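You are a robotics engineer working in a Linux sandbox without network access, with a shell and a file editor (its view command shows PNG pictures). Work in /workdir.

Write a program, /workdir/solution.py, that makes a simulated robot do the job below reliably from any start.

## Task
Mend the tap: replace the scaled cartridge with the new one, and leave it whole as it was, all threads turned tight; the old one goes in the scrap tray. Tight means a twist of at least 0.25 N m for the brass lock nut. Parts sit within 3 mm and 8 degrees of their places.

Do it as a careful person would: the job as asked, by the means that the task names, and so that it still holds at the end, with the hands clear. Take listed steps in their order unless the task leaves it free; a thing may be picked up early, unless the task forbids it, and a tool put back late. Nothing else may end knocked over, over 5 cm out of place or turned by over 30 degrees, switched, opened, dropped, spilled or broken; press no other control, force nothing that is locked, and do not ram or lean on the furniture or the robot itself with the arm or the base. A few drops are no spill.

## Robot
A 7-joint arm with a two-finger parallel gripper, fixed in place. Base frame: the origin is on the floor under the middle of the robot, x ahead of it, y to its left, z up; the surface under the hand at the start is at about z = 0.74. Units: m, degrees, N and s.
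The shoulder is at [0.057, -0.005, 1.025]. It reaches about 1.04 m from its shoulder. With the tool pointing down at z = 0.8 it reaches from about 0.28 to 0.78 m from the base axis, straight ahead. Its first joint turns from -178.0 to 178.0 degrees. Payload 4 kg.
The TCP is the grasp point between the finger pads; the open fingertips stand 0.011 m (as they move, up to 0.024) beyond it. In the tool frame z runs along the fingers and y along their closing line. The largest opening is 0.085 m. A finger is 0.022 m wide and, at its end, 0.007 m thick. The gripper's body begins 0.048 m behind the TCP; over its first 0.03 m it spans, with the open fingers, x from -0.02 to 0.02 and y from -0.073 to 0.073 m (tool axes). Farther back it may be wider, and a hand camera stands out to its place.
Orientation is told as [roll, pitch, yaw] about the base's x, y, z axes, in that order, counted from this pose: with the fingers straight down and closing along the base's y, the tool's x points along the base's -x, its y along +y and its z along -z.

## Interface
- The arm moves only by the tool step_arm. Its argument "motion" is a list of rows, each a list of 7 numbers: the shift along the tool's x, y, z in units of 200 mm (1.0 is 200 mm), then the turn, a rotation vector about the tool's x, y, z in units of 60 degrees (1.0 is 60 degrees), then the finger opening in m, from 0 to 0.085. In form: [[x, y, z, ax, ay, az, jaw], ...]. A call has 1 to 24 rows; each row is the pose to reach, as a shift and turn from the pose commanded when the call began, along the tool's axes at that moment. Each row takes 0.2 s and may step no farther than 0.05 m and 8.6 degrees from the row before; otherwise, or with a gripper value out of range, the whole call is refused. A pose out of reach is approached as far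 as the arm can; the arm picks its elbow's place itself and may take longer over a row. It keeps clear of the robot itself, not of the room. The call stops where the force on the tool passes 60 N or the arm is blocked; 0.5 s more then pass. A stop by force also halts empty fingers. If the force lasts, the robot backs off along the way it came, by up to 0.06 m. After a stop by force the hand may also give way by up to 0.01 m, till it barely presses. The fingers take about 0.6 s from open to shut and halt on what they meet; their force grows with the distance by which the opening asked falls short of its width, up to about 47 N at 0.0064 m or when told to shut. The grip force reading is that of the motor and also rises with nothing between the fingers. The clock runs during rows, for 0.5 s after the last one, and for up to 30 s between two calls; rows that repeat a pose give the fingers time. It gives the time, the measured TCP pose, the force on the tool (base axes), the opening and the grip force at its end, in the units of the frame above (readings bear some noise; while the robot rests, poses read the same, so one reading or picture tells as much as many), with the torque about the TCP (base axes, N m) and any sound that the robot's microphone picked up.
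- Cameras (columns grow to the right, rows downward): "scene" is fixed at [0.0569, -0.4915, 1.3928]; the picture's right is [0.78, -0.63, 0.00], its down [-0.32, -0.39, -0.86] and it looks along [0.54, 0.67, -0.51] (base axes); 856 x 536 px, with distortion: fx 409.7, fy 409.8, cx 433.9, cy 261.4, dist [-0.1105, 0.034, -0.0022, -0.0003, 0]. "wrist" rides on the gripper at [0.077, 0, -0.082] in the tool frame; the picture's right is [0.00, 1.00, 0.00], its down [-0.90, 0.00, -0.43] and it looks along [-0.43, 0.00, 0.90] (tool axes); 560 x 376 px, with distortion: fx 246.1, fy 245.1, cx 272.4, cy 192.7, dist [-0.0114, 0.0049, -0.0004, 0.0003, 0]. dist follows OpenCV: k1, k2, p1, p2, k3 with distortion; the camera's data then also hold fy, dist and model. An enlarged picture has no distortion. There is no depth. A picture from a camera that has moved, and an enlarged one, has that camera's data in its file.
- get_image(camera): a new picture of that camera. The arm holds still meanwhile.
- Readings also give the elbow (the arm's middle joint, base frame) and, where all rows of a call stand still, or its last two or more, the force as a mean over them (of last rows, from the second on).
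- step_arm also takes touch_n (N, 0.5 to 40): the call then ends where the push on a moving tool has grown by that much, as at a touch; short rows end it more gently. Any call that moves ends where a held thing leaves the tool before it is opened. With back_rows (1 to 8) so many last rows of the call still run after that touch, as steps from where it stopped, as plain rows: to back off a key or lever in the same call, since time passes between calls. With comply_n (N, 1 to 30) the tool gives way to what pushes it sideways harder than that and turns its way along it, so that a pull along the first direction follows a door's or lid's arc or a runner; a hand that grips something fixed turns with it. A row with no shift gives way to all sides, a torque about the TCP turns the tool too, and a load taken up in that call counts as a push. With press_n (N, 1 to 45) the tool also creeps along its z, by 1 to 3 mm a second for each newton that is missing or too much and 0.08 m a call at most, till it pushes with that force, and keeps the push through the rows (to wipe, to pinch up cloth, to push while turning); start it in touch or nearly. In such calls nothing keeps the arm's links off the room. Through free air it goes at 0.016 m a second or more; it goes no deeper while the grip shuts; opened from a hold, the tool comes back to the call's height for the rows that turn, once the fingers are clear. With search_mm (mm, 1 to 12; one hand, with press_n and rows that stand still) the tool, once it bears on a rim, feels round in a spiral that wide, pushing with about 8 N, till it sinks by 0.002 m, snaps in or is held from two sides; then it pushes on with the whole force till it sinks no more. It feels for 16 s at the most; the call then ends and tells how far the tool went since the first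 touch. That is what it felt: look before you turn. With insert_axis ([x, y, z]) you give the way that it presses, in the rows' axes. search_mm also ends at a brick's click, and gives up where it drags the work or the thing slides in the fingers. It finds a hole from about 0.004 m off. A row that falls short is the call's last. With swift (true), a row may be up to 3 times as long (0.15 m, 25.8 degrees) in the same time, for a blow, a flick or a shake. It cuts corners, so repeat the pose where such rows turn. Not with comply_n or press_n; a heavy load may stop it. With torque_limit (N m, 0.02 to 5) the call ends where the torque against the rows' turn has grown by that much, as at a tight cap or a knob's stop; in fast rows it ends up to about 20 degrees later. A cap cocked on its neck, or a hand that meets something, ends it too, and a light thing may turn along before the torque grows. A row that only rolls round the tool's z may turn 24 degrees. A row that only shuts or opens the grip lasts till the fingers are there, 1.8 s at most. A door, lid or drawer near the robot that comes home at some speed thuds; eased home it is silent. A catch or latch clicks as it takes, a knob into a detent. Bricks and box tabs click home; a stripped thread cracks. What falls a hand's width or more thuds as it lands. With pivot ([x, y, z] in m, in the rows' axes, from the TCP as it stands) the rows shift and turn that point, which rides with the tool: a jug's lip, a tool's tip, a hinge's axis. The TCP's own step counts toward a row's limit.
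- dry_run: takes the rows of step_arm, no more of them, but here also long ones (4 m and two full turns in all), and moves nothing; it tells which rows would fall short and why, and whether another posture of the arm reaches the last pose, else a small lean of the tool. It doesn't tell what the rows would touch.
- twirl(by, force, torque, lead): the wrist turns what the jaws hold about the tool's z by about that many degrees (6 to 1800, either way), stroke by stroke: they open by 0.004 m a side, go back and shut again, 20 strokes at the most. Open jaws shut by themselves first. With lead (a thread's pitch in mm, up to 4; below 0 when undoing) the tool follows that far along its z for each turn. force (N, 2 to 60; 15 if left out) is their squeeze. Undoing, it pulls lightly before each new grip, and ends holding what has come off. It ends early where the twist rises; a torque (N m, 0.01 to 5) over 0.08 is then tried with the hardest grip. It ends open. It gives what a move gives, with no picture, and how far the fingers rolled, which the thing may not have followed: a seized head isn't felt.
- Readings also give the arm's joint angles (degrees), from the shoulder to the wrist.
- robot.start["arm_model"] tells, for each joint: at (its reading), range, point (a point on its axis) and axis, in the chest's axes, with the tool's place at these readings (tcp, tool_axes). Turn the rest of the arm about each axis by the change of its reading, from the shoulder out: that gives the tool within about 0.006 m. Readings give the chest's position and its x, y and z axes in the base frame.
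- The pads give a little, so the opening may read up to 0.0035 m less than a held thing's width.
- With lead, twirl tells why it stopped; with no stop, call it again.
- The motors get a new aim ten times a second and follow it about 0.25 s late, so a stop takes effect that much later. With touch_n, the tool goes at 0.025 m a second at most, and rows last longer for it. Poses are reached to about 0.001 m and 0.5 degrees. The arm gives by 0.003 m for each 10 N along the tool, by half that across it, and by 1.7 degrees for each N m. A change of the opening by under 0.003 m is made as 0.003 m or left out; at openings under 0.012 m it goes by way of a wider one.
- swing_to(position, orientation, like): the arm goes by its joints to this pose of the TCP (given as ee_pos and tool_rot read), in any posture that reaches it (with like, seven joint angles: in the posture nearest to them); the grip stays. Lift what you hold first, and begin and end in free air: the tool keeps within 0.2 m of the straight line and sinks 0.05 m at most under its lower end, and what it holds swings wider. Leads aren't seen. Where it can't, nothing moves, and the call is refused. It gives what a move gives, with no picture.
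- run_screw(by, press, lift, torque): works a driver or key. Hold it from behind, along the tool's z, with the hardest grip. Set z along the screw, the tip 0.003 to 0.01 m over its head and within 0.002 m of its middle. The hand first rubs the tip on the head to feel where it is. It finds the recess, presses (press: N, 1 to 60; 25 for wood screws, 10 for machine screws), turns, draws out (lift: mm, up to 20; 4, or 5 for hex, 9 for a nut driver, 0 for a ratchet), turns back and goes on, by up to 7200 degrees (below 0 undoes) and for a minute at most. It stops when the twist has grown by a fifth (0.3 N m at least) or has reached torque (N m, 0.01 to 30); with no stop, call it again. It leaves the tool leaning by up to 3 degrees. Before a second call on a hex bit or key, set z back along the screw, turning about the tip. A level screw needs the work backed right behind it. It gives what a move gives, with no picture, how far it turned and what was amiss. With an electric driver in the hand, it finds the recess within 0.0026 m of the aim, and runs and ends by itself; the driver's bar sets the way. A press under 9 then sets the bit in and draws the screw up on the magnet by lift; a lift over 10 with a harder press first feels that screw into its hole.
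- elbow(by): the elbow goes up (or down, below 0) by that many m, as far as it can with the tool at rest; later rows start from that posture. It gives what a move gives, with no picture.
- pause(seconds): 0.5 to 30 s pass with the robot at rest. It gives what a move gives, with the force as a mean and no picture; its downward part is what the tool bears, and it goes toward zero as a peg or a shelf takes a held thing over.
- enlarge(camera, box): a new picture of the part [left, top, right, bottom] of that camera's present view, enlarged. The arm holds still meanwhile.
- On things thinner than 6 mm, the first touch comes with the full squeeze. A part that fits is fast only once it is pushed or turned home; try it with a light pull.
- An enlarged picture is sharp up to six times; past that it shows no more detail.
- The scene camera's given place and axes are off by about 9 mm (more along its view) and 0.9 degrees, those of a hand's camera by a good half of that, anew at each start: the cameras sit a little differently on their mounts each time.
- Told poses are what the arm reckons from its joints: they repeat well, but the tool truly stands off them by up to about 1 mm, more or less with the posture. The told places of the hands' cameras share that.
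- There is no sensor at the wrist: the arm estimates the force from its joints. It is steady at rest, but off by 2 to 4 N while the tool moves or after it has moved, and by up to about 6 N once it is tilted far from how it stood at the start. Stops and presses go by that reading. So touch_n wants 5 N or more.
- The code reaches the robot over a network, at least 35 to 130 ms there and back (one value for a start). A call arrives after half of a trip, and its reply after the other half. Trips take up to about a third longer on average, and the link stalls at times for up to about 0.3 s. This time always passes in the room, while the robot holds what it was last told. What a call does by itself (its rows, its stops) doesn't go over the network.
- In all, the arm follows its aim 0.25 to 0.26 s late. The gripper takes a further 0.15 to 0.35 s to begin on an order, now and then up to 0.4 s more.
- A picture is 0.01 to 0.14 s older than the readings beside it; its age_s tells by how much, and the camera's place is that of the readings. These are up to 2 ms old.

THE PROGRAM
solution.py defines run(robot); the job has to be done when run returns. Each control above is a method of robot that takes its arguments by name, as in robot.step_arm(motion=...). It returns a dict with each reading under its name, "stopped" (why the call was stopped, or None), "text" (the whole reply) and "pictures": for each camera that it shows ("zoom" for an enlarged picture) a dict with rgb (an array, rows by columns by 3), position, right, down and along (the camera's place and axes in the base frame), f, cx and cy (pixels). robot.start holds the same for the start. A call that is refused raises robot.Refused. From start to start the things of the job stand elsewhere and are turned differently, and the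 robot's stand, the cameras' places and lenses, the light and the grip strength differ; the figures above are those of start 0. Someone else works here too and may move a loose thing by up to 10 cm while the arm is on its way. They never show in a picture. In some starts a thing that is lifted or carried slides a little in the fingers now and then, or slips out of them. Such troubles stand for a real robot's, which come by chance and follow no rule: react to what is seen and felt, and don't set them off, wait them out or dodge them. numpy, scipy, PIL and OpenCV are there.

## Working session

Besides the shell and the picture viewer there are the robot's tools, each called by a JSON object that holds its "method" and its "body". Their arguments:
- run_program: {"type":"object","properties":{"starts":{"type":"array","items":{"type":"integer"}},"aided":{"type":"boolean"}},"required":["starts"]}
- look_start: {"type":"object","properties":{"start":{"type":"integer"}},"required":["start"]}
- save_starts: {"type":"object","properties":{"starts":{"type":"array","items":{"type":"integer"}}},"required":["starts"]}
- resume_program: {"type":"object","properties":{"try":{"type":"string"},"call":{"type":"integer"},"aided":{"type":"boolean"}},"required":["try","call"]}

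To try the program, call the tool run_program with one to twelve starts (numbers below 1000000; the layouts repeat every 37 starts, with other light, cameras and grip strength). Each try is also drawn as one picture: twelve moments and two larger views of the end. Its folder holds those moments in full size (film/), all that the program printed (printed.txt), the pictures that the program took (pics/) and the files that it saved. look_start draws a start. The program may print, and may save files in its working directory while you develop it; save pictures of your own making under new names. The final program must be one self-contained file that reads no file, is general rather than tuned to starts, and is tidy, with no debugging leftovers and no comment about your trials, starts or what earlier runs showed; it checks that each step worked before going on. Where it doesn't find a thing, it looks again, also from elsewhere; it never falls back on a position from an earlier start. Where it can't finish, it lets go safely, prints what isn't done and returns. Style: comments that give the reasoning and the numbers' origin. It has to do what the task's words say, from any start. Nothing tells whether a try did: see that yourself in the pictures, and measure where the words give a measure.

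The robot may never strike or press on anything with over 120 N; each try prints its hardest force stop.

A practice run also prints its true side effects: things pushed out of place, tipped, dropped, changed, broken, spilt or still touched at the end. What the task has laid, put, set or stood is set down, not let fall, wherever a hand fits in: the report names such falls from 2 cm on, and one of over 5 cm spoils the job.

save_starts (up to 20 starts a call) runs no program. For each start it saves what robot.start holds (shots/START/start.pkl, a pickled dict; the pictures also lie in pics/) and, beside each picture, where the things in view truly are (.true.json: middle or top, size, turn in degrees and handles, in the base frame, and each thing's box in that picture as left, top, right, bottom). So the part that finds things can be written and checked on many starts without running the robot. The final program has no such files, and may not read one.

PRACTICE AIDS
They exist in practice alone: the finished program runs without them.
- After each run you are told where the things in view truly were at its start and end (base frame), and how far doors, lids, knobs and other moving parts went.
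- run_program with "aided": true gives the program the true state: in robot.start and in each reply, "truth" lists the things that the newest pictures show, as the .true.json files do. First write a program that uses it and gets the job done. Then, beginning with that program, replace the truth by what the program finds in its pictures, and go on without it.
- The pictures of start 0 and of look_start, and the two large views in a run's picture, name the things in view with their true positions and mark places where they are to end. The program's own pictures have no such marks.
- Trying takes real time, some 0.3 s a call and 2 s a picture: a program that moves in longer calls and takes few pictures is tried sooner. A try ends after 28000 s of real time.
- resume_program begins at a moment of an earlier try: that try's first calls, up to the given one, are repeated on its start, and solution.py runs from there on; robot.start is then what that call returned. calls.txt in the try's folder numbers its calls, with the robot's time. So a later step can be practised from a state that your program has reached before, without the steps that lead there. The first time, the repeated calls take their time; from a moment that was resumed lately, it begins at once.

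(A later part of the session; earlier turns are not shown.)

```bash
cd /workdir; cat src/h_bench.py
```

```text
# ---------------------------------------------------------------------------------------------------- the bench

HOVER = (0.22, 0.26, 0.3, 0.35)  # the camera's heights for a close look; at the first, the fingertips are 0.13 m up

# A fit's credit is the strict share of its outline that matches, less DOUBT for each thing that speaks against it. In plain
# view a part earns SURE or more; partly hidden it may earn as little as FAINT, and so may other things.
Sighting = namedtuple("Sighting", "credit view pose", defaults=(0.0, None, None))
SURE, FAINT, DOUBT = 0.4, 0.22, 0.1
credit = operator.attrgetter("credit")


class Bench:
    """Knows where everything is, looks for it, and moves the hand clear of it."""

    def __init__(self, robot):
        self.robot, self.arm, self.camera = robot, Arm(robot), Camera(robot.start)
        self.latest = View(robot.start["pictures"]["wrist"], self.camera, robot.start["opening"])
        self.colours = Colours(self.latest)
        self.tap = self.tray = self.leaflet = self.inland = None
        self.places = {}  # the poses of the parts that are neither held nor lost
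        self.held = self.handle = self.in_hand = None  # the held part's name and handle, and its pose in the tool's frame
        self.tried = []  # the names and middles of the parts that the hand has gone for since it last held one
        self.unfit = []  # places where something was in the way of setting a part down
        self.stations, self.at_start = [], []

    # ------------------------------------------------------------------ moving

    def things(self):
        """The shapes and poses of all that is in the hand's way. A lost part may have fallen back onto the tap."""
        fixed = [(TAP, self.tap), (TRAY, self.tray), (LEAFLET, self.leaflet)]
        seats = {name: self.seat(name) for name in PARTS if name != self.held and self.tap is not None}
        return [thing for thing in fixed if thing[1] is not None] + [(PARTS[n].shape, pose) for n, pose in {**seats, **self.places}.items()]

    def room(self, tool, opening, laden=True):
        """The least gap between the hand with its load and the things. Fingertips may come 10 mm nearer to the bench."""
        points = moved(tool, hand_points(opening))
        if self.held and laden:
            points = np.concatenate([points, moved(tool @ self.in_hand, PARTS[self.held].shape.filling)])
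        return min([points[:, 2].min() - BENCH + 0.01] + [shape.gap(pose, points).min() for shape, pose in self.things()])

    def raised(self, tool, height):
        """The pose at that z or above, drawn in or out as far as the arm's joints demand."""
        tool = shifted(tool, max(0.0, height - tool[2, 3]) * UP)
        inward = np.r_[-0.002 * unit(self.arm.bearing(tool[:3, 3])), 0]
        for _ in range(150):
            overreach = self.arm.overreach(tool)
            if not overreach:
                break
            tool = shifted(tool, overreach * inward)
        return tool

    def fits(self, tool, opening, gap=0.004):
        """Whether the hand can come down to this pose, 40 degrees off the last joint's ends."""
        return (40 <= self.arm.twist(tool) <= 320 and not self.arm.overreach(tool)
                and self.room(tool, opening, laden=False) > gap and moved(tool, hand_points(opening))[:, 2].min() > BENCH + MM
                and all(self.room(self.raised(tool, tool[2, 3] + rise), opening, laden=False) > gap for rise in (0.02, 0.05, 0.1))
                and (tilt_of(tool) < 20 or self.arm.reaches(tool)))

    def go(self, welcome="asked", **options):
        """Runs the collected rows. Tells whether they ended at a stop with the welcome word in it, as at the touch or
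        torque asked for; any other stop is a setback."""
        stopped = self.arm.run(**options)
        if stopped and "left the tool" in stopped:
            # Bare fingers that leave what they pressed on are stopped in the same words.
            stopped = (self.arm.wait(2).run() or stopped) if self.held else self.arm.resume().run(**options)
        if self.held and self.arm.reading["opening"] < 0.005:
            name, self.held = self.held, None
            raise Setback(f"the {name} slipped out of the fingers")
        if stopped and welcome not in stopped:
            raise Setback(stopped)
        return bool(stopped)

    def route(self, goal, opening):
        """The lowest straight way that clears everything by 12 mm, as poses at most 15 mm and 8 degrees apart."""
        arm, start = self.arm, self.arm.pose()
        for height in np.arange(min(start[2, 3], goal[2, 3]), BENCH + 0.44, 0.015):
            up, down = self.raised(start, height), self.raised(goal, height)
            change = arm.state(down) - arm.state(up)
            count = 3 + int(max(np.linalg.norm(change[:3]) / 0.015, np.abs(change[3:]).sum() / 8))
            states = np.linspace(arm.state(up), arm.state(down), count)[1:-1]
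            way = [self.raised(frame(state[:3], *state[3:]), height) for state in states]
            if all(self.room(tool, opening) > 0.012 for tool in way):
                break
        return [up] + way + [down]

    def lowered(self, way):
        """A load that slips should not fall far. Where it has 20 mm of room, two poses ahead and behind as well, it goes
        only just above the tallest loose part, which may have been moved unseen."""
        drops = []
        for tool in way:
            spare = PARTS[self.held].shape.lowest(tool @ self.in_hand)[2] - BENCH - 0.08
            lower = (shifted(tool, -drop * UP) for drop in np.arange(0.015, spare, 0.015))
            free = itertools.takewhile(lambda pose: self.room(pose, self.handle.width) > 0.02 and not self.arm.overreach(pose), lower)
            drops.append(0.015 * len(list(free)))
        return [shifted(tool, -min(drops[max(0, k - 2):k + 3]) * UP) for k, tool in enumerate(way)]

    def travel(self, goal, jaw=None):
        """Goes to a pose. It pauses at the corners of the way, since fast rows cut them."""
        arm = self.arm
        if self.held:
            way, stride, pace = self.lowered(self.route(goal, self.handle.width)), 2, {"step": 0.035, "turn": 12.0}
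        else:
            way, stride, pace = self.route(goal, max(arm.jaw, jaw or 0.0)), 4, {"step": 0.065, "turn": 18.0}
        if abs(way[0][2, 3] - arm.pos[2]) > MM:
            arm.to(way[0], **pace).wait(1)
        for tool in way[stride:-1:stride] + way[-1:]:
            arm.to(tool, jaw=jaw, **pace)
        if abs(goal[2, 3] - arm.pos[2]) > MM:
            arm.wait(1).to(goal, **pace)
        arm.wait(2)
        self.go()

    # ------------------------------------------------------------------ looking

    def look(self):
        return View(self.robot.get_image(camera="wrist")["pictures"]["wrist"], self.camera, self.arm.reading["opening"])

    def zoom(self, point, size):
        """An enlarged picture that is 'size' metres high at this point."""
        wide = self.latest
        wide.told = tool_frame(self.arm.reading) @ self.camera.in_tool
        whole = np.array(wide.rgb.shape[1::-1], float)
        half = whole / 2 * min(1.0, wide.focal[1] * size / np.linalg.norm(point - wide.eye()) / whole[1])
        middle = np.clip(wide.project(point), half, whole - half)
        reply = self.robot.enlarge(camera="wrist", box=[int(v) for v in np.r_[middle - half, middle + half]])
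        return View(reply["pictures"]["zoom"], self.camera, self.arm.reading["opening"])

    def hover(self, xy, heights, yaw=None, back=0.0):
        """Brings the camera over a place, at the first of these heights where the hand has room. It looks toward the
        fingers and sees only 40 mm the other way, so for a long thing it has to stand back."""
        outward = self.arm.bearing(xy) + 180
        opening = self.handle.width if self.held else 0.085
        yaws = [outward] if yaw is None else [yaw, yaw + 180, outward]
        for height, pitch, turned in itertools.product(heights, (0, 15, 30, 45), yaws):
            tool = frame((0, 0, 0), turned, pitch)
            tool = shifted(tool, at(xy, height) - moved(tool, self.camera.in_tool[:3, 3] + (back, 0, 0)))
            if self.room(tool, opening) > 0.012 and self.fits(tool, opening, 0.01):
                self.travel(tool, None if self.held else 0.085)
                return True
        return False

    def station(self, bearing, pitch, twist=180):
        """From 0.4 m up and 0.5 m out, a picture covers a metre of the bench, and the hand passes over the leaflet."""
        return frame(at(self.arm.shoulder[:2] + 0.49 * unit(bearing), 0.4), bearing + twist, pitch)

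    def view_from(self, station):
        self.travel(station, None if self.held else 0.085)
        if self.arm.wound() and not self.held:
            with contextlib.suppress(self.robot.Refused):
                self.arm.unwind(station)
        return self.look()

    def spot_tap(self, view):
        """The tap's rough pose, from its dark plate and then its outline, of which 0.3 matches in a wide picture.
        Floor tiles may match as well, but have no wood in view all round them."""
        wood, around = self.colours.masks(view)["wood"], np.concatenate([ring(130, 0), ring(170, 0)]) * MM
        for cells in self.colours.patches(view, "dark", 2500, 0.02)[:5]:
            poses = [frame(at(cells.mean(axis=0), 0), yaw) for yaw in range(0, 360, 10)]
            pose, share, _ = best_fit(view, WHOLE_TAP, [poses], 0.07, 0.004, 3)
            if share > 0.26 and sample(wood, view.project(moved(pose, around))).mean() > 0.45:
                if all(np.linalg.norm(pose[:2, 3] - xy) > 0.1 for xy in self.unfit):
                    return pose
        return None

    def spot_tray(self, views):
        """Notes the tray's pose if one of the views shows it, and tells whether one did."""
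        found = []
        for view in views:
            for cells in self.colours.patches(view, "red", 4000, 0.02)[:2]:
                poses = [frame(at(cells.mean(axis=0), 0), yaw) for yaw in range(0, 180, 6)]
                pose, share, length = best_fit(view, TRAY, [poses], 0.04, 0.003, 3)
                if pose is not None and len(cells) > 1500:
                    found.append((share * length, pose))
        if found:
            self.tray = max(found, key=lambda f: f[0])[1]
        return bool(found)

    def map_bench(self, views):
        """Notes how far each place lies from the bench's edges, and where the leaflet stands."""
        grid = Grid(self.tap[:3, 3], 0.7, 0.004)
        forward = (grid.xy - self.tap[:2, 3]) @ self.tap[:2, 0]
        seen, wood, paper, top = np.zeros((4, grid.size, grid.size), np.uint8)
        for view in views:
            masks = self.colours.masks(view)
            beside = 1 - cv2.dilate(view.covered(WHOLE_TAP, self.tap), disc(11))
            seen += view.flat(view.clear() * beside, grid)
            wood += view.flat(masks["wood"] * beside, grid)
            paper |= cv2.morphologyEx(view.flat(masks["paper"] * beside, grid), cv2.MORPH_OPEN, disc(5))
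        # The top is the largest patch of wood. Closing it by 0.2 m fills in stains and things.
        likely = cv2.morphologyEx(cv2.medianBlur((3 * wood > seen).astype(np.uint8), 7), cv2.MORPH_OPEN, disc(7))
        top[grid.cells(grid.blobs(likely, 0)[0])] = 1
        top = cv2.morphologyEx(top, cv2.MORPH_CLOSE, disc(51))
        # In warm light much of the floor passes for wood, but only the top has whole 10 mm strips of it.
        strips = (np.maximum(forward, 0) / 0.01).astype(int)
        whole = np.bincount(strips.ravel(), wood.ravel()) > 0.95 * np.maximum(np.bincount(strips.ravel(), seen.ravel()), 400)
        top[strips > np.flatnonzero(whole).max(initial=30)] = 0
        self.inland = grid, cv2.distanceTransform(top, cv2.DIST_L2, 5) * grid.cell
        behind = cv2.morphologyEx(paper * (forward < -0.05), cv2.MORPH_CLOSE, disc(9))
        sheets = [c for c in grid.blobs(behind, 8000) if np.linalg.norm(c - self.tap[:2, 3], axis=1).min() < 0.4]
        if sheets:
            # The lower edge stands on the bench, so all views agree on it: it is the longest side that faces forward.
            hull = sheets[0][ConvexHull(sheets[0]).vertices]
            facing = [(np.linalg.norm(b - a), heading(b - a) - 90) for a, b in zip(hull, np.roll(hull, -1, axis=0))]
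            front = heading(self.tap[:, 0])
            yaw = max(facing, key=lambda f: f[0] * (abs(wrap(f[1] - front)) < 40))[1]
            ahead, aside = sheets[0] @ unit(yaw), sheets[0] @ unit(yaw + 90)
            ends = aside[ahead > ahead.max() - 0.02]
            # Where only a part of the edge was seen, its end nearer to the tap is the sure one.
            near, far = sorted((ends.min(), ends.max()), key=lambda end: abs(end - self.tap[:2, 3] @ unit(yaw + 90)))
            self.leaflet = frame(at(ahead.max() * unit(yaw) + (near + 0.21 * np.sign(far - near)) * unit(yaw + 90), 0), yaw)

    def from_edge(self, places):
        grid, distances = self.inland
        return distances[grid.cells(places[..., :2])]

    def survey(self):
        arm, start = self.arm, self.robot.start
        bearing, side = arm.bearing(start["ee_pos"]), 90 if arm.twist(arm.pose()) < 180 else 270
        views = [self.view_from(self.station(bearing, 0, side)), View(start["pictures"]["wrist"], self.camera, start["opening"])]
        further = (self.view_from(self.station(bearing + turn, 18)) for turn in (0, 40, 80, 20, -40, -80, -20))
        self.tap = next((pose for pose in map(self.spot_tap, itertools.chain(views, further)) if pose is not None), None)
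        if self.tap is None:
            self.unfit = []
            raise Setback("the tap is nowhere to be seen")
        # Should this not be the tap after all, the next attempt looks elsewhere.
        self.unfit.append(self.tap[:2, 3])
        self.places = {name: self.seat(name) for name in ("lever", "shroud", "nut", OLD)}
        middle = arm.bearing(self.tap[:3, 3])
        side = 1 if wrap(arm.bearing(arm.pos) - middle) > 0 else -1
        # The outer two show the bench's front corners, which the fingers hide from the others.
        self.stations = [self.station(middle + side * turn, pitch) for turn, pitch in ((50, 5), (22, 15), (0, 28), (-22, 15), (-50, 5))]
        self.at_start = [self.view_from(station) for station in self.stations]
        if not self.hover(self.tap[:2, 3], (0.35, 0.39), heading(self.tap[:, 0])):
            raise Setback("the camera can't get over the tap")
        self.stations.append(arm.pose())
        self.at_start.append(self.look())
        views += self.at_start
        self.camera.calibrate(views, self.colours)
        close = self.zoom(moved(self.tap, (0.01, 0, 0.03)), 0.22)
        tap, share, _ = best_fit(close, WHOLE_TAP, [[self.tap @ frame(yaw=turn) for turn in (-3, 0, 3)]], 0.03)
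        if share < 0.3:
            raise Setback("the tap doesn't look as it should")
        self.move_tap(tap)
        self.map_bench(views)
        self.spot_tray(self.at_start)
        leads = self.blue_leads(self.at_start)
        if leads:
            self.places[NEW] = frame(at(leads[0], 0))

    def seat(self, name):
        return self.tap @ frame(PARTS[name].seat * UP)

    def on_tap(self, name):
        return name in self.places and np.allclose(self.places[name], self.seat(name))

    def loose(self):
        """The parts that are lost or lie about: not held, not on the tap and not scrapped."""
        return [name for name in PARTS if not (name == self.held or self.on_tap(name) or (name == OLD and self.in_tray()))]

    def in_tray(self):
        return OLD in self.places and all(self.level(moved(self.places[OLD], z * UP)[:2]) == TRAY_FLOOR for z in (0.0, 0.06))

    def move_tap(self, pose):
        mounted = [name for name in PARTS if self.on_tap(name)]
        self.tap = pose
        self.places.update({name: self.seat(name) for name in mounted})

    def level(self, xy):
        """The height of what a part would lie on at this place."""
        for pose, half, height in ((self.tray, (0.062, 0.047), TRAY_FLOOR), (self.tap, (0.05, 0.055), DECK)):
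            if pose is not None and (np.abs(moved(np.linalg.inv(pose), at(xy, 0))[:2]) < half).all():
                return height
        return 0.0

    def blue_leads(self, views):
        """Where the new cartridge may be, nearest to the tap first. The blue marks on lever and hose are too small to count."""
        patches = [cells for view in views for cells in self.colours.patches(view, "blue", 300, 0.025)]
        leads = self.distinct([cells.mean(axis=0) for cells in sorted(patches, key=len, reverse=True) if len(cells) < 1500])
        return sorted(leads, key=lambda xy: np.linalg.norm(xy - self.tap[:2, 3]))

    def change_leads(self, views):
        """Where the bench looks other than it did from the same stations at the start, apart from known things."""
        grid, patches = Grid(self.tap[:3, 3], 0.7, 0.002), []
        for now, then in zip(views, self.at_start):
            known = np.max([now.covered(shape, pose) for shape, pose in self.things() + [(WHOLE_TAP, self.tap)]], axis=0)
            valid = now.flat(now.clear() * (1 - cv2.dilate(known, disc(7))), grid, 0.0) * then.flat(then.clear(), grid, 0.0)
            valid = cv2.erode(valid, disc(5)) * (self.from_edge(grid.xy).T > 0) > 0
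            change = now.flat(tints(now.rgb), grid) - then.flat(tints(then.rgb), grid)
            change = np.abs(change - np.median(change[valid], axis=0)) @ [1.0, 1.0, 0.6]
            mask = cv2.morphologyEx(((change > 0.25) & valid).astype(np.uint8), cv2.MORPH_CLOSE, disc(7))
            # The change lies on the bench in this map; a part's middle is 15 mm above it.
            patches += [(len(cells), now.on_level(now.project(at(cells.mean(axis=0), 0)), 0.015)[0])
                        for cells in grid.blobs(cv2.morphologyEx(mask, cv2.MORPH_OPEN, disc(3)), 300)]
        return self.distinct([xy for _, xy in sorted(patches, key=lambda p: -p[0])])

    def distinct(self, leads):
        kept = []
        for xy in leads:
            on_bench = np.linalg.norm(xy - self.arm.shoulder[:2]) < 0.95 and self.from_edge(xy) > 0.012
            if on_bench and all(np.linalg.norm(xy - other) > 0.04 for other in kept):
                kept.append(xy)
        return kept

    def rest_poses(self, name, rest, xy):
        """The poses, all the way round, in which the part lies like this with its middle at this place."""
        shape, on_end, poses = PARTS[name].shape, name != "lever" and rest.pitch % 180 == 0, []
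        for yaw in [0] if name in ROUND and on_end else range(0, 360, 6 if name == "lever" else 10):
            pose = frame((0, 0, 0), yaw, rest.pitch, rest.roll)
            middle = 0.0 if on_end else shape.middle(pose)[:2]
            poses.append(shape.resting(shifted(pose, at(xy - middle, 0)), self.level(xy) - rest.sunk))
        return poses

    def vain(self, name, pose):
        """How often the hand has failed to take the part at this place."""
        return sum(other == name and np.linalg.norm(PARTS[name].shape.middle(pose) - middle) < 0.025 for other, middle in self.tried)

    def sighting(self, name, view, families, reach, **search):
        """Fits a part and rates the fit. Blue is a sure sign; brass less so, since glare bleaches it and chrome mirrors it."""
        shape, masks = PARTS[name].shape, self.colours.masks(view)
        pose, share, _ = best_fit(view, shape, families, reach, strict=True, **search)
        if pose is None:
            return Sighting()
        blue, brass = (masks[colour][view.covered(shape, pose) > 0].mean() for colour in ("blue", "brass"))
        others = [other for other in self.places if not (self.on_tap(other) and perched(name, pose))]
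        doubts = self.vain(name, pose) + 4 * ((blue > 0.25) != (name == NEW)) + (brass < 0.1 if name == "nut" else 4 * brass)
        middle = shape.middle(pose)
        doubts += 2 * any(PARTS[other].shape.gap(self.places[other], middle[None])[0] < 0.003 for other in others)
        # The tap's body is as wide as the shroud, and its neck as the nut. No part's middle is lower there than the nut's.
        doubts += 5 * (np.linalg.norm(middle[:2] - self.tap[:2, 3]) < 0.025 and middle[2] < BENCH + 0.113)
        # A fit that may tilt freely finds more edges by chance.
        return Sighting(share - DOUBT * (doubts + 0.5 * ("free" in search)), view, pose)

    def examine(self, name, xy, unsure, yaw=None):
        """Looks closely for a part that rests with its middle within 'unsure' of a place."""
        part, seen, (size, back) = PARTS[name], Sighting(), (0.13, 0.04) if name == "lever" else (0.065, 0.0)
        for reach in (unsure, 0.03):
            # The spout hides what lies under it, unless the camera stands well aside.
            aside = xy - moved(self.tap, (np.clip((xy - self.tap[:2, 3]) @ self.tap[:2, 0], 0, 0.1), 0, 0))[:2]
            peeks = np.linalg.norm(aside) < 0.065 and self.hover(xy + 0.08 * unit(heading(aside)), HOVER, heading(aside) + 90, back)
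            if not (peeks or self.hover(xy, HOVER, yaw, back)):
                break
            view = self.zoom(at(xy, 0.02), 2 * reach + size)
            seen = self.sighting(name, view, [self.rest_poses(name, rest, xy) for rest in part.rests], reach)._replace(view=view)
            if seen.credit < FAINT or jammed(name, seen.pose) or np.linalg.norm(part.shape.middle(seen.pose)[:2] - xy) < 0.022:
                break
            xy = part.shape.middle(seen.pose)[:2]
        return seen

    def examine_leaning(self, name, view, xy):
        """Looks in a picture for a part that leans on something."""
        rests = [Rest(-pitch) for pitch in range(20, 170 if name in ROUND else 110, 20)]
        if name == "lever":
            rests = [Rest(pitch, roll) for pitch in (-25, 15, 50) for roll in range(0, 360, 45)]
        return self.sighting(name, view, [self.rest_poses(name, rest, xy) for rest in rests], 0.04, cell=0.002, tries=3, free=FREE)

    def examine_tap(self, name):
        """Looks for a part that has fallen back onto the tap, where it may hang askew."""
        seat, lever = self.seat(name), name == "lever"
        # From straight above, the spout would pass for the lever's arm.
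        if not self.hover(self.tap[:2, 3], (0.33, 0.37), heading(self.tap[:, 0]) + 90 * lever, 0.07 * lever):
            return Sighting()
        core = np.array([0, 0, PARTS[name].handles[-1].width / 2])
        view = self.zoom(moved(seat, core), 0.2 if lever else 0.13)
        turns = [(tilt, 0) for tilt in range(0, 91, 15)] + [(20, 35), (20, -35), (50, 40), (50, -40)] * lever
        families = [[frame(moved(seat, core + rise * UP), yaw, pitch, roll) @ frame(-core)
                     for rise in (0.006, 0.018, 0.03) for yaw in range(0, 360, 8 if lever else 15)] for pitch, roll in turns]
        seen = self.sighting(name, view, families, 0.024, tries=6, free=FREE)
        off = np.linalg.inv(seat) @ (seat if seen.pose is None else seen.pose)
        if tilt_of(off) < 12 and np.linalg.norm(off[:3, 3] * (1, 1, 0.4)) < 0.006 and not (lever and abs(heading(off[:, 0])) > 12):
            seen = Sighting(seen.credit, None, seat)
        return max(seen, self.examine_spout(name), key=credit)

    def examine_spout(self, name):
        """Looks for a part that lies on the spout as it would on the bench."""
        view = self.zoom(moved(self.tap @ SPOUT, (0, 0, 0.015)), 0.2 if name == "lever" else 0.15)
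        tops = [self.tap @ SPOUT @ frame((along, 0, -BENCH)) for along in (-0.025, 0.005, 0.035)]
        families = [[top @ pose for top in tops for pose in self.rest_poses(name, rest, np.zeros(2))]
                    for rest in PARTS[name].rests if rest not in JAMMED]
        return self.sighting(name, view, families, 0.018, tries=3, free=FREE)

    def sightings(self, name):
        """Looks for a part where it was left, then wherever the bench has changed, then on the tap."""
        if name in self.places:
            pose, lever = self.places.pop(name), name == "lever"
            xy, yaw = moved(pose, (0.037 * lever, 0, 0.01))[:2], heading(pose[:, 0]) if lever else None
            seen = self.examine_tap(name) if perched(name, pose) else self.examine(name, xy, 0.03, yaw)
            if seen.view and seen.credit < SURE:
                seen = max(seen, self.sighting(name, seen.view, [[pose]], 0.004, free=FREE), key=credit)
            # A fit just where the part was left is no chance fit.
            there = seen.pose is not None and np.linalg.norm((seen.pose - pose)[:3, 3]) < 0.01
            yield seen._replace(credit=seen.credit + DOUBT * there)
        views, looks = [self.view_from(station) for station in self.stations], []
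        self.spot_tray(views)
        for xy in (self.blue_leads(views) if name == NEW else self.change_leads(views))[:6]:
            seen = self.examine(name, xy, 0.05)
            yield seen
            self.unfit.append(xy)
            looks += [(seen.view, xy)] * bool(seen.view)
        yield max([self.examine_tap(name)] + [self.examine_leaning(name, *look) for look in looks[:3]], key=credit)

    def find(self, name):
        """Notes the likeliest pose of a loose part, and gives the picture that shows it. If there is none, the part
        is taken to be on its seat, where the fingers can feel for it."""
        shape, best = PARTS[name].shape, Sighting(FAINT / (1 + self.vain(name, self.seat(name))), None, self.seat(name))
        for seen in self.sightings(name):
            best = max(best, seen, key=credit)
            if best.credit >= SURE:
                break
        pose, middle = best.pose, shape.middle(best.pose)
        # Which face of a nut on its side is the open one shows only from along its axis.
        if name == "nut" and 75 < tilt_of(pose) < 105 and self.hover(middle[:2], HOVER, heading(pose[:, 2]), 0.11):
            turned, share, _ = best_fit(self.zoom(middle, 0.125), NUT, [[pose], [spun(pose, middle, 180)]], 0.02)
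            pose = spun(pose, middle, 180) if share and turned[:3, 2] @ pose[:3, 2] < 0 else pose
        self.places[name] = pose
        return best.view
```

```bash
cd /workdir; sed -n 1,350p src/i_job.py
```

```text
# ---------------------------------------------------------------------------------------------------- handling parts

class Hands(Bench):
    """Picks parts up, turns them the right way up and sets them down."""

    SPARE = 0.018  # the fingers open 9 mm wider than a part on each side

    def grip(self, name, handle, pose):
        """Shuts the fingers, and checks by their opening that they hold the part."""
        opening = self.arm.jaw
        self.arm.to(jaw=0.0).wait(1)
        self.go()
        if abs(self.arm.reading["opening"] - handle.width) > 0.0035:
            self.arm.to(jaw=opening).wait(1)
            self.go()
            raise Setback(f"the fingers didn't find the {name}")
        self.held, self.handle, self.tried = name, handle, []
        self.take_as(np.linalg.inv(tool_frame(self.arm.reading)) @ pose)
        self.places.pop(name, None)

    def handle_point(self):
        return np.array([self.handle.x, 0, self.handle.low + 0.011])

    def take_as(self, in_hand):
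        """The fingers centre the handle between them, whatever a picture says."""
        self.in_hand = shifted(in_hand, (0, -moved(in_hand, self.handle_point())[1], 0))

    def release(self, pose, spare=SPARE):
        self.places[self.held], self.held = pose, None
        self.arm.to(jaw=self.handle.span + spare).wait(1)
        self.go()

    def rise(self, by, step=0.02):
        self.arm.to(self.raised(self.arm.pose(), self.arm.pos[2] + by), step=step)
        self.go()

    def reach_down(self, tool):
        """The last of the way to a grasp, by touch."""
        self.arm.to(tool, step=0.01).wait(1)
        if self.go(touch_n=7):
            raise Setback("the fingers met something on the way down")

    def regard(self):
        """Looks how the held part lies in the fingers. It can only slide along the pads and swing between them."""
        shape, tool = PARTS[self.held].shape, tool_frame(self.arm.reading)
        pivot = frame((0.011 - reach_of_tips(self.handle.width)) * UP)
        was = moved(tool @ self.in_hand, self.handle_point())
        view = self.zoom(was, 0.1)
        best = (0.0, self.in_hand)
        # Nut and shroud hang by their middles and hardly swing; seen from their open side, their tilt can't be told.
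        free = [0, 1, 2] if self.held in ROUND and tilt_of(self.in_hand) > 60 else [0, 1, 2, 4]
        for swings in ([0], range(-120, 121, 12)):
            for swing, slide in itertools.product(swings, (0.0, 0.005, 0.01, -0.005)):
                pose = frame(-slide * UP) @ tool @ pivot @ frame(pitch=swing) @ np.linalg.inv(pivot) @ self.in_hand
                pose = refine([view], shape, pose, free, tool[:3, :3])
                share, length = match([view], shape, pose)
                # A shift along the line of sight hardly shows, so each cm of it has to earn 0.05.
                score = share * min(1.0, length / 150) - 5 * np.linalg.norm(moved(pose, self.handle_point()) - was)
                best = max(best, (score, np.linalg.inv(tool) @ pose), key=lambda b: b[0])
            if best[0] > 0.38 or self.held in ROUND:
                break
        change = np.linalg.inv(self.in_hand) @ best[1]
        self.note(view, best, change)
        # The picture tells the place across its line of sight to 1 mm and the tilt to 2 degrees, and the depth less well.
        # The grasp was surer than that, so only a clear change counts.
        sight = (was - view.eye()) / np.linalg.norm(was - view.eye())
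        drift = np.linalg.norm(np.cross(moved(tool @ best[1], self.handle_point()) - was, sight))
        if best[0] > 0.25 and (drift > 0.002 or tilt_of(change) > 4):
            self.take_as(best[1])

    def lean(self):
        """By how much the held part's axis is pitched in the tool's frame."""
        return 0.0 if self.handle.axial else heading((self.in_hand[2, 2], self.in_hand[0, 2]))

    def spots(self):
        """Free places in front of the tap, where the arm is at ease: those with 0.11 m round them first, nearest first."""
        middle = self.arm.bearing(self.tap[:3, 3])
        places = np.array([self.arm.shoulder[:2] + r * unit(middle + a) for r in np.arange(0.38, 0.6, 0.025) for a in range(-54, 55, 3)])
        free = self.from_edge(places)
        for shape, pose in self.things():
            outline = moved(pose, shape.filling)[:, :2]
            free = np.minimum(free, np.linalg.norm(places[:, None] - outline, axis=2).min(axis=1))
        for xy in self.unfit:
            free = np.minimum(free, np.linalg.norm(places - xy, axis=1))
        order = np.argsort(np.linalg.norm(places - self.tap[:2, 3], axis=1) + 10 * np.maximum(0.11 - free, 0))
        return places[order][:40]

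    def placings(self, spots, leans, twists):
        """Yields the tool poses that have room and set the held part on one of the spots, each with its spot.
        A lean is the hand's pitch and roll."""
        name, shape = self.held, PARTS[self.held].shape
        for (pitch, roll), xy, twist in itertools.product(leans, spots, twists):
            pose = frame(yaw=self.arm.bearing(xy) + twist, roll=roll) @ frame(pitch=pitch) @ self.in_hand
            middle = shape.middle(pose)[:2]
            if name == "lever" and pose[2, 0] < -0.35:
                # It lands on its tip, which will be 60 mm from its middle once it lies flat.
                middle = shape.lowest(pose)[:2] - 0.06 * unit(heading(pose[:, 1]) - 90)
            tool = shape.resting(shifted(pose, at(xy - middle, 0)), self.level(xy)) @ np.linalg.inv(self.in_hand)
            # If the fingertips reach lower than the part, they touch first and it drops the last few mm.
            opened = self.handle.span + (0.004 if roll else self.SPARE)
            tips = min(moved(tool, hand_points(opening))[:, 2].min() for opening in (self.handle.width, opened))
            tool = shifted(tool, np.clip(BENCH + 0.002 - tips, 0, 0.008) * UP)
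            if self.room(tool, self.handle.width) > 0.004 and self.fits(tool, opened):
                yield tool, xy

    def handy(self, tool, xy):
        """Whether the held part, once set down like this, can be taken again by a grasp that gets on with it."""
        name, pose = self.held, tool @ self.in_hand
        if tilt_of(pose) < (105 if name == "lever" else 50):
            yaw = heading(pose[:, 1]) - 90
            pose = frame(at(xy - 0.037 * (name == "lever") * unit(yaw), 0), yaw)
        self.places[name] = pose
        found = any(gains and self.fits(tool, handle.span + self.SPARE, 0.008) for handle, tool, gains in self.grasps(name, pose))
        del self.places[name]
        return found

    def touch_down(self, tool):
        """Lowers the held part till it bears, and checks that this is where it should."""
        self.travel(self.raised(tool, tool[2, 3] + 0.035))
        self.arm.to(shifted(tool, 0.012 * UP), step=0.015).to(shifted(tool, -0.015 * UP), step=0.005)
        if not self.go(touch_n=6) or self.arm.here()[2] > tool[2, 3] + 0.014:
            self.unfit.append(tool[:2, 3])
            self.rise(0.03)
            raise Setback(f"the {self.held} didn't come to rest where it should")
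        return tool_frame(self.arm.reading) @ self.in_hand

    def roll_flat(self, pose):
        """With the lever's tip on the bench, the hub goes down in an arc about it and swings between the pads."""
        tool, tip, pivot = self.arm.pose(), LEVER.lowest(pose), (0.011 - reach_of_tips(self.handle.width)) * UP
        angle, (yaw, pitch, _) = tilt_of(pose) - 20, self.arm.angles
        for share in np.linspace(0, 1, 3 + int(angle / 5)):
            swing = frame(tip)
            swing[:3, :3] = Rotation.from_rotvec(-share * angle * pose[:3, 1], degrees=True).as_matrix()
            swing = swing @ frame(-tip)
            upright = frame((0, 0, 0), yaw, pitch * (1 - share))
            # 2 mm deeper gives the tip about 4 N to grip the bench with.
            self.arm.to(shifted(upright, moved(swing @ tool, pivot) - moved(upright, pivot) - 0.002 * UP))
        self.go()
        return swing @ pose

    def leans(self):
        """The hand's pitches and rolls that set the held part down as near to upright as can be, the best first.
        It can lean 40 degrees toward the camera or 62 away from it."""
        part, lean = PARTS[self.held], self.lean()
        if self.held == "lever" and self.handle.axial:
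            # From its side the lever tips onto its foot at 31 degrees.
            pitch = np.clip(wrap(heading(self.in_hand[[0, 2], 0]), 180), -40, 62)
            return [(pitch, 45 * np.sign(self.in_hand[1, 2])), (pitch, 0)]
        if self.held == "lever":
            # It turns over by way of its tip, which grips the bench only if the lever stands on it within 10 degrees.
            # If the hand can't lean that far, it is set down as it lay, where a better grasp has room.
            sense = np.sign(self.in_hand[1, 1])
            droop = (sense * lean + 90) % 360 - 90
            pitches = [np.clip(-sense * droop, -low, high) for low, high in ((50, 70), (40, 60), (30, 45))]
            pitches = [p for p in pitches if droop + sense * p < (100 if self.handle is HUB else 40)] + [wrap(180 - lean)]
        else:
            # A nut or shroud that is upside down goes on its side first.
            wanted = [(wrap(side * rest.pitch - lean), 2 if rest.pitch else part.tipping) for rest in part.rests[:3] for side in (1, -1)]
            pitches = [np.clip(p, -40, 62) for p, slack in wanted if -40 - slack < p < 62 + slack]
        return [(pitch, 0) for pitch in dict.fromkeys(pitches + [0]) if abs(pitch) <= 70]

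    def park(self):
        """Sets the held part down on a free place, if possible one where it is handy to take again."""
        usual = 180 if self.held == "lever" else self.arm.twist(self.arm.pose())
        twists, tool = sorted(range(60, 301, 30), key=lambda twist: abs(twist - usual)), None
        for lean in self.leans():
            for placing in itertools.islice(self.placings(self.spots(), [lean], twists), 60):
                if self.handy(*placing):
                    return self.set_down(placing[0])
                tool = placing[0] if tool is None else tool
            if tool is not None:
                return self.set_down(tool)
        raise Setback(f"there is no room to set the {self.held} down")

    def set_down(self, tool):
        pose = self.touch_down(tool)
        if self.handle is HUB and pose[2, 0] < -0.35:
            pose = self.roll_flat(pose)
        if abs(tool[2, 1]) > 0.5:
            # A rolled hand has a finger under the part, which it draws out along itself.
            self.release(pose, 0.004)
            self.arm.to(moved(self.arm.pose(), 0.04 * UP), step=0.01)
        else:
            self.release(pose)
        self.rise(0.05)

    def grasps(self, name, pose):
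        """The ways to take a loose part, the best first, as (handle, tool, gains). A grasp gains if the part can be
        seated with it or turned toward upright; the others only serve to move it into the open."""
        tilt, lever, stuck = tilt_of(pose), name == "lever", jammed(name, pose)
        upright, aside = tilt < 30, lever and abs(pose[2, 1]) > 0.7
        lines = [np.cross(UP, pose[:3, 2])] * (20 < tilt < 160) + [pose[:3, 1]] * lever
        yaws = [heading(line) + turn for line in lines for turn in (-90, 90)]
        yaws = yaws or [self.arm.bearing(pose[:3, 3]) + 180 + turn for turn in sorted(range(-135, 136, 15), key=abs)]
        *across, axial = enumerate(PARTS[name].handles)
        choices = list(itertools.product([] if aside else across, yaws))
        choices += [(axial, heading(pose[:, 2]) + turn) for turn in (-90, 90) if aside or 65 < tilt < 115]
        ways = []
        for (order, handle), yaw in choices:
            lean = heading((pose[2, 2], pose[:2, 2] @ unit(yaw)))
            plain = [(lean if upright else 0) + more for more in (0, 15, 30, 45, -20, 60)]
            # A part that has to be turned over is taken with the hand leaning one way, to be set down leaning the other.
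            sense = pose[:2, 1] @ unit(yaw + 90) if lever else lean * (abs(lean) < 150)
            turns = not (upright or handle.axial or handle.x or name == OLD or stuck)
            righting = [p for p in (55, -35, 50, -30, 60, -40) if turns and p * sense >= 0]
            for rank, pitch in enumerate(righting + plain):
                tool = grasp(handle, pose, yaw, pitch)
                # A jammed shroud is best pinched by its ends: the fingers would meet its round side above the middle.
                gains = (rank < len(righting) or name == OLD or aside or (stuck and handle.axial)
                         or self.at_seat(name, handle, np.linalg.inv(tool) @ pose) is not None)
                ways.append(((not gains, rank + 3 * order), handle, tool, gains))
        return [way[1:] for way in sorted(ways, key=lambda way: way[0])]

    def at_seat(self, name, handle, in_hand):
        """The tool's pose that seats a part held like this, or None if the hand would be askew or out of its range."""
        if handle is not PARTS[name].handles[0] or tilt_of(in_hand) > 4 or abs(in_hand[0, 3]) > 0.004:
            return None
        tool = self.seat(name) @ np.linalg.inv(in_hand)
        if name in ROUND:
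            twist = 325 if name == "nut" else 180
            spin = self.arm.bearing(self.tap[:3, 3]) + twist - heading(tool[:, 0])
            return self.seat(name) @ frame(yaw=spin) @ np.linalg.inv(in_hand)
        return tool if 42 < self.arm.twist(tool) < 318 else None

    def way_to(self, name):
        """The best grasp that has room, as (handle, tool, spare), or None. Where it is tight, the fingers open less wide."""
        ways = itertools.product(((self.SPARE, 0.006), (0.008, 0.002)), self.grasps(name, self.places[name]))
        return next(((handle, tool, spare) for (spare, gap), (handle, tool, _) in ways if self.fits(tool, handle.span + spare, gap)), None)

    def make_room(self, name):
        """Moves away a part that lies close to this one, or else this one itself."""
        for other in self.loose():
            near = other != name and other in self.places and np.linalg.norm((self.places[other] - self.places[name])[:3, 3]) < 0.14
            view = near and self.find(other)
            if view and self.way_to(other):
                self.pick(other, view)
                return self.park()
        return None if perched(name, self.places[name]) else self.nudge(name)

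    def push(self, name, pose):
        """A way to push a part up to 60 mm with the shut fingertips, as the tool's first and last pose, or None.
        One that leaves the part in the open is best."""
        part = PARTS[name]
        core, body = moved(pose, part.handles[-1].width / 2 * UP), moved(pose, part.shape.filling) + 0.005 * UP
        ways = []
        for way in (np.r_[unit(angle), 0] for angle in range(0, 360, 15)):
            gaps = [min(shape.gap(place, body + far * way).min() for shape, place in self.things()) for far in (0.02, 0.04, 0.06)]
            if min(gaps) > -0.003 and self.from_edge(core + 0.06 * way) > min(0.06, self.from_edge(core) - 0.005):
                ways.append((np.minimum(gaps, 0.04).sum(), way))
        ways.sort(key=lambda way: -way[0])
        for beyond, (_, way), pitch, back, twist in itertools.product((0.035, 0.015), ways, (0, 35, 60), (0.04, 0.06), range(60, 301, 30)):
            tips = at(core - back * way, self.level(core[:2]) + 0.005 + 0.011 * np.sin(np.radians(pitch)))
            tool = frame(tips, self.arm.bearing(core) + twist, pitch) @ frame(reach_of_tips(0.0) * UP)
            stroke = [shifted(tool, far * way) for far in np.linspace(back + beyond, 0, 6)]
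            if all(not self.arm.overreach(each) and self.room(each, 0.0) > 0.003 for each in stroke):
                beside = all(part.shape.gap(pose, moved(shifted(tool, rise * UP), hand_points(0.0))).min() > 0.002 for rise in (0, 0.02))
                if beside and self.fits(tool, 0.0, 0.003):
                    return tool, stroke[0]
        return None

    def nudge(self, name):
        """Pushes a part that lies too close to the tap or the tray into the open."""
        pose = self.places.pop(name)
        stroke = self.push(name, pose)
        self.places[name] = pose
        if stroke:
            first, last = stroke
            self.travel(self.raised(first, first[2, 3] + 0.05), 0.0)
            self.reach_down(first)
            self.arm.to(last, step=0.005)
            self.go("", touch_n=12)
            # The hand may now be under the spout, so it leaves by the way it came.
            self.arm.to(first, step=0.01).wait(1)
            self.rise(0.05)
            self.places[name] = shifted(pose, 0.7 * (last - first)[:3, 3])

    def drag(self):
        """Held by its tip the lever would swing down, so it is only drawn along the bench into the open."""
        tool, pose = self.arm.pose(), tool_frame(self.arm.reading) @ self.in_hand
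        strokes = [np.r_[0.07 * unit(heading(pose[:, 0]) + turn), 0.003] for turn in (0, 30, -30, 60, -60, 90, -90)]
        stroke = max(strokes, key=lambda by: min(0.01, *(self.room(shifted(tool, by * k), 0.04, laden=False) for k in (0.5, 1))))
        self.arm.to(shifted(tool, stroke), step=0.005)
        self.go("", touch_n=12)
        self.release(shifted(pose, self.arm.here() - tool[:3, 3]))

    def look_again(self, name, view, handle):
        """A second look, from over the grasp, tells whether the part is still there, and from another side where exactly."""
        shape, pose = PARTS[name].shape, self.places[name]
        close = self.zoom(moved(pose, (handle.x, 0, 0.02)), 0.11)
        now = refine([view, close], shape, pose, LEVEL, reaches=(2, 1.2, 0.8, 0.6))
        if name in ROUND and 30 < tilt_of(pose) < 150 or jammed(name, pose):
            # It may have rolled or crept on since.
            turned = [spun(pose, shape.middle(pose), turn) for turn in range(-32, 33, 8) if jammed(name, pose) or not turn]
            rolled, share, _ = best_fit(close, shape, [turned], 0.035)
            now = rolled if share else now
        # It may also lean on something.
        askew = refine([view, close], shape, pose, FREE)
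        if perched(name, pose) or match([close], shape, askew)[0] > match([close], shape, now)[0] + 0.12:
            now = askew
        self.note(close, match([close], shape, now), np.linalg.inv(pose) @ now)
        if match([close], shape, now)[0] < 0.22:
            raise Setback(f"the {name} is no longer where it was")
        return now

    def pick(self, name, view):
        """Takes up a part that the view has just shown."""
        shape, pose, way = PARTS[name].shape, self.places[name], self.way_to(name)
        self.tried.append((name, shape.middle(pose)))
        if way is None:
            self.make_room(name)
            raise Setback(f"the hand had no room to take the {name}")
        handle, tool, spare = way
        top = max(moved(pose, shape.corners)[:, 2].max(), BENCH + PARTS[name].entry * perched(name, pose))
        self.travel(self.above(tool, top + 0.012), handle.span + spare)
        now = self.look_again(name, view, handle)
        yaw, pitch, _ = self.arm.state(tool)[3:]
        yaw += heading((now @ np.linalg.inv(pose))[:, 0])
        goal = grasp(handle, now, yaw, pitch)
        self.arm.to(self.arm.pos + (goal - tool)[:3, 3], yaw)
        self.reach_down(goal)
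        self.grip(name, handle, now)
        if handle is TIP:
            self.drag()
            raise Setback("the lever could only be taken by its tip")
        if jammed(name, now):
            # The pinch makes it spring up onto the bench, at a new tilt.
            poses = [frame(yaw=yaw + turn, pitch=90) for turn in (90, -90)] if handle.axial else [frame(yaw=yaw, pitch=tilt) for tilt in range(0, 360, 10)]
            poses = [shape.resting(shifted(each, shape.middle(now) - shape.middle(each))) for each in poses]
            sprung, share, _ = best_fit(self.zoom(shape.middle(poses[0]), 0.1), shape, [poses], 0.012, tries=12)
            self.take_as(np.linalg.inv(tool_frame(self.arm.reading)) @ (sprung if share else poses[0]))
        self.arm.to(self.raised(self.arm.pose(), self.arm.pos[2] + (0.05 if perched(name, now) else 0.03)), step=0.005)
        if self.go(touch_n=25):
            self.abandon()
            raise Setback(f"what the fingers took for the {name} doesn't come up")
        self.regard()

    def abandon(self):
        """Opens the fingers on something that is stuck, and forgets where the part was thought to be."""
        name = self.held
        self.release(None)
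        del self.places[name]

    def above(self, tool, z):
        """The pose, raised till the fingertips are at that z."""
        return self.raised(tool, tool[2, 3] + z - moved(tool, hand_points(0.05))[:, 2].min())


# ---------------------------------------------------------------------------------------------------- the job

class Job(Hands):
```

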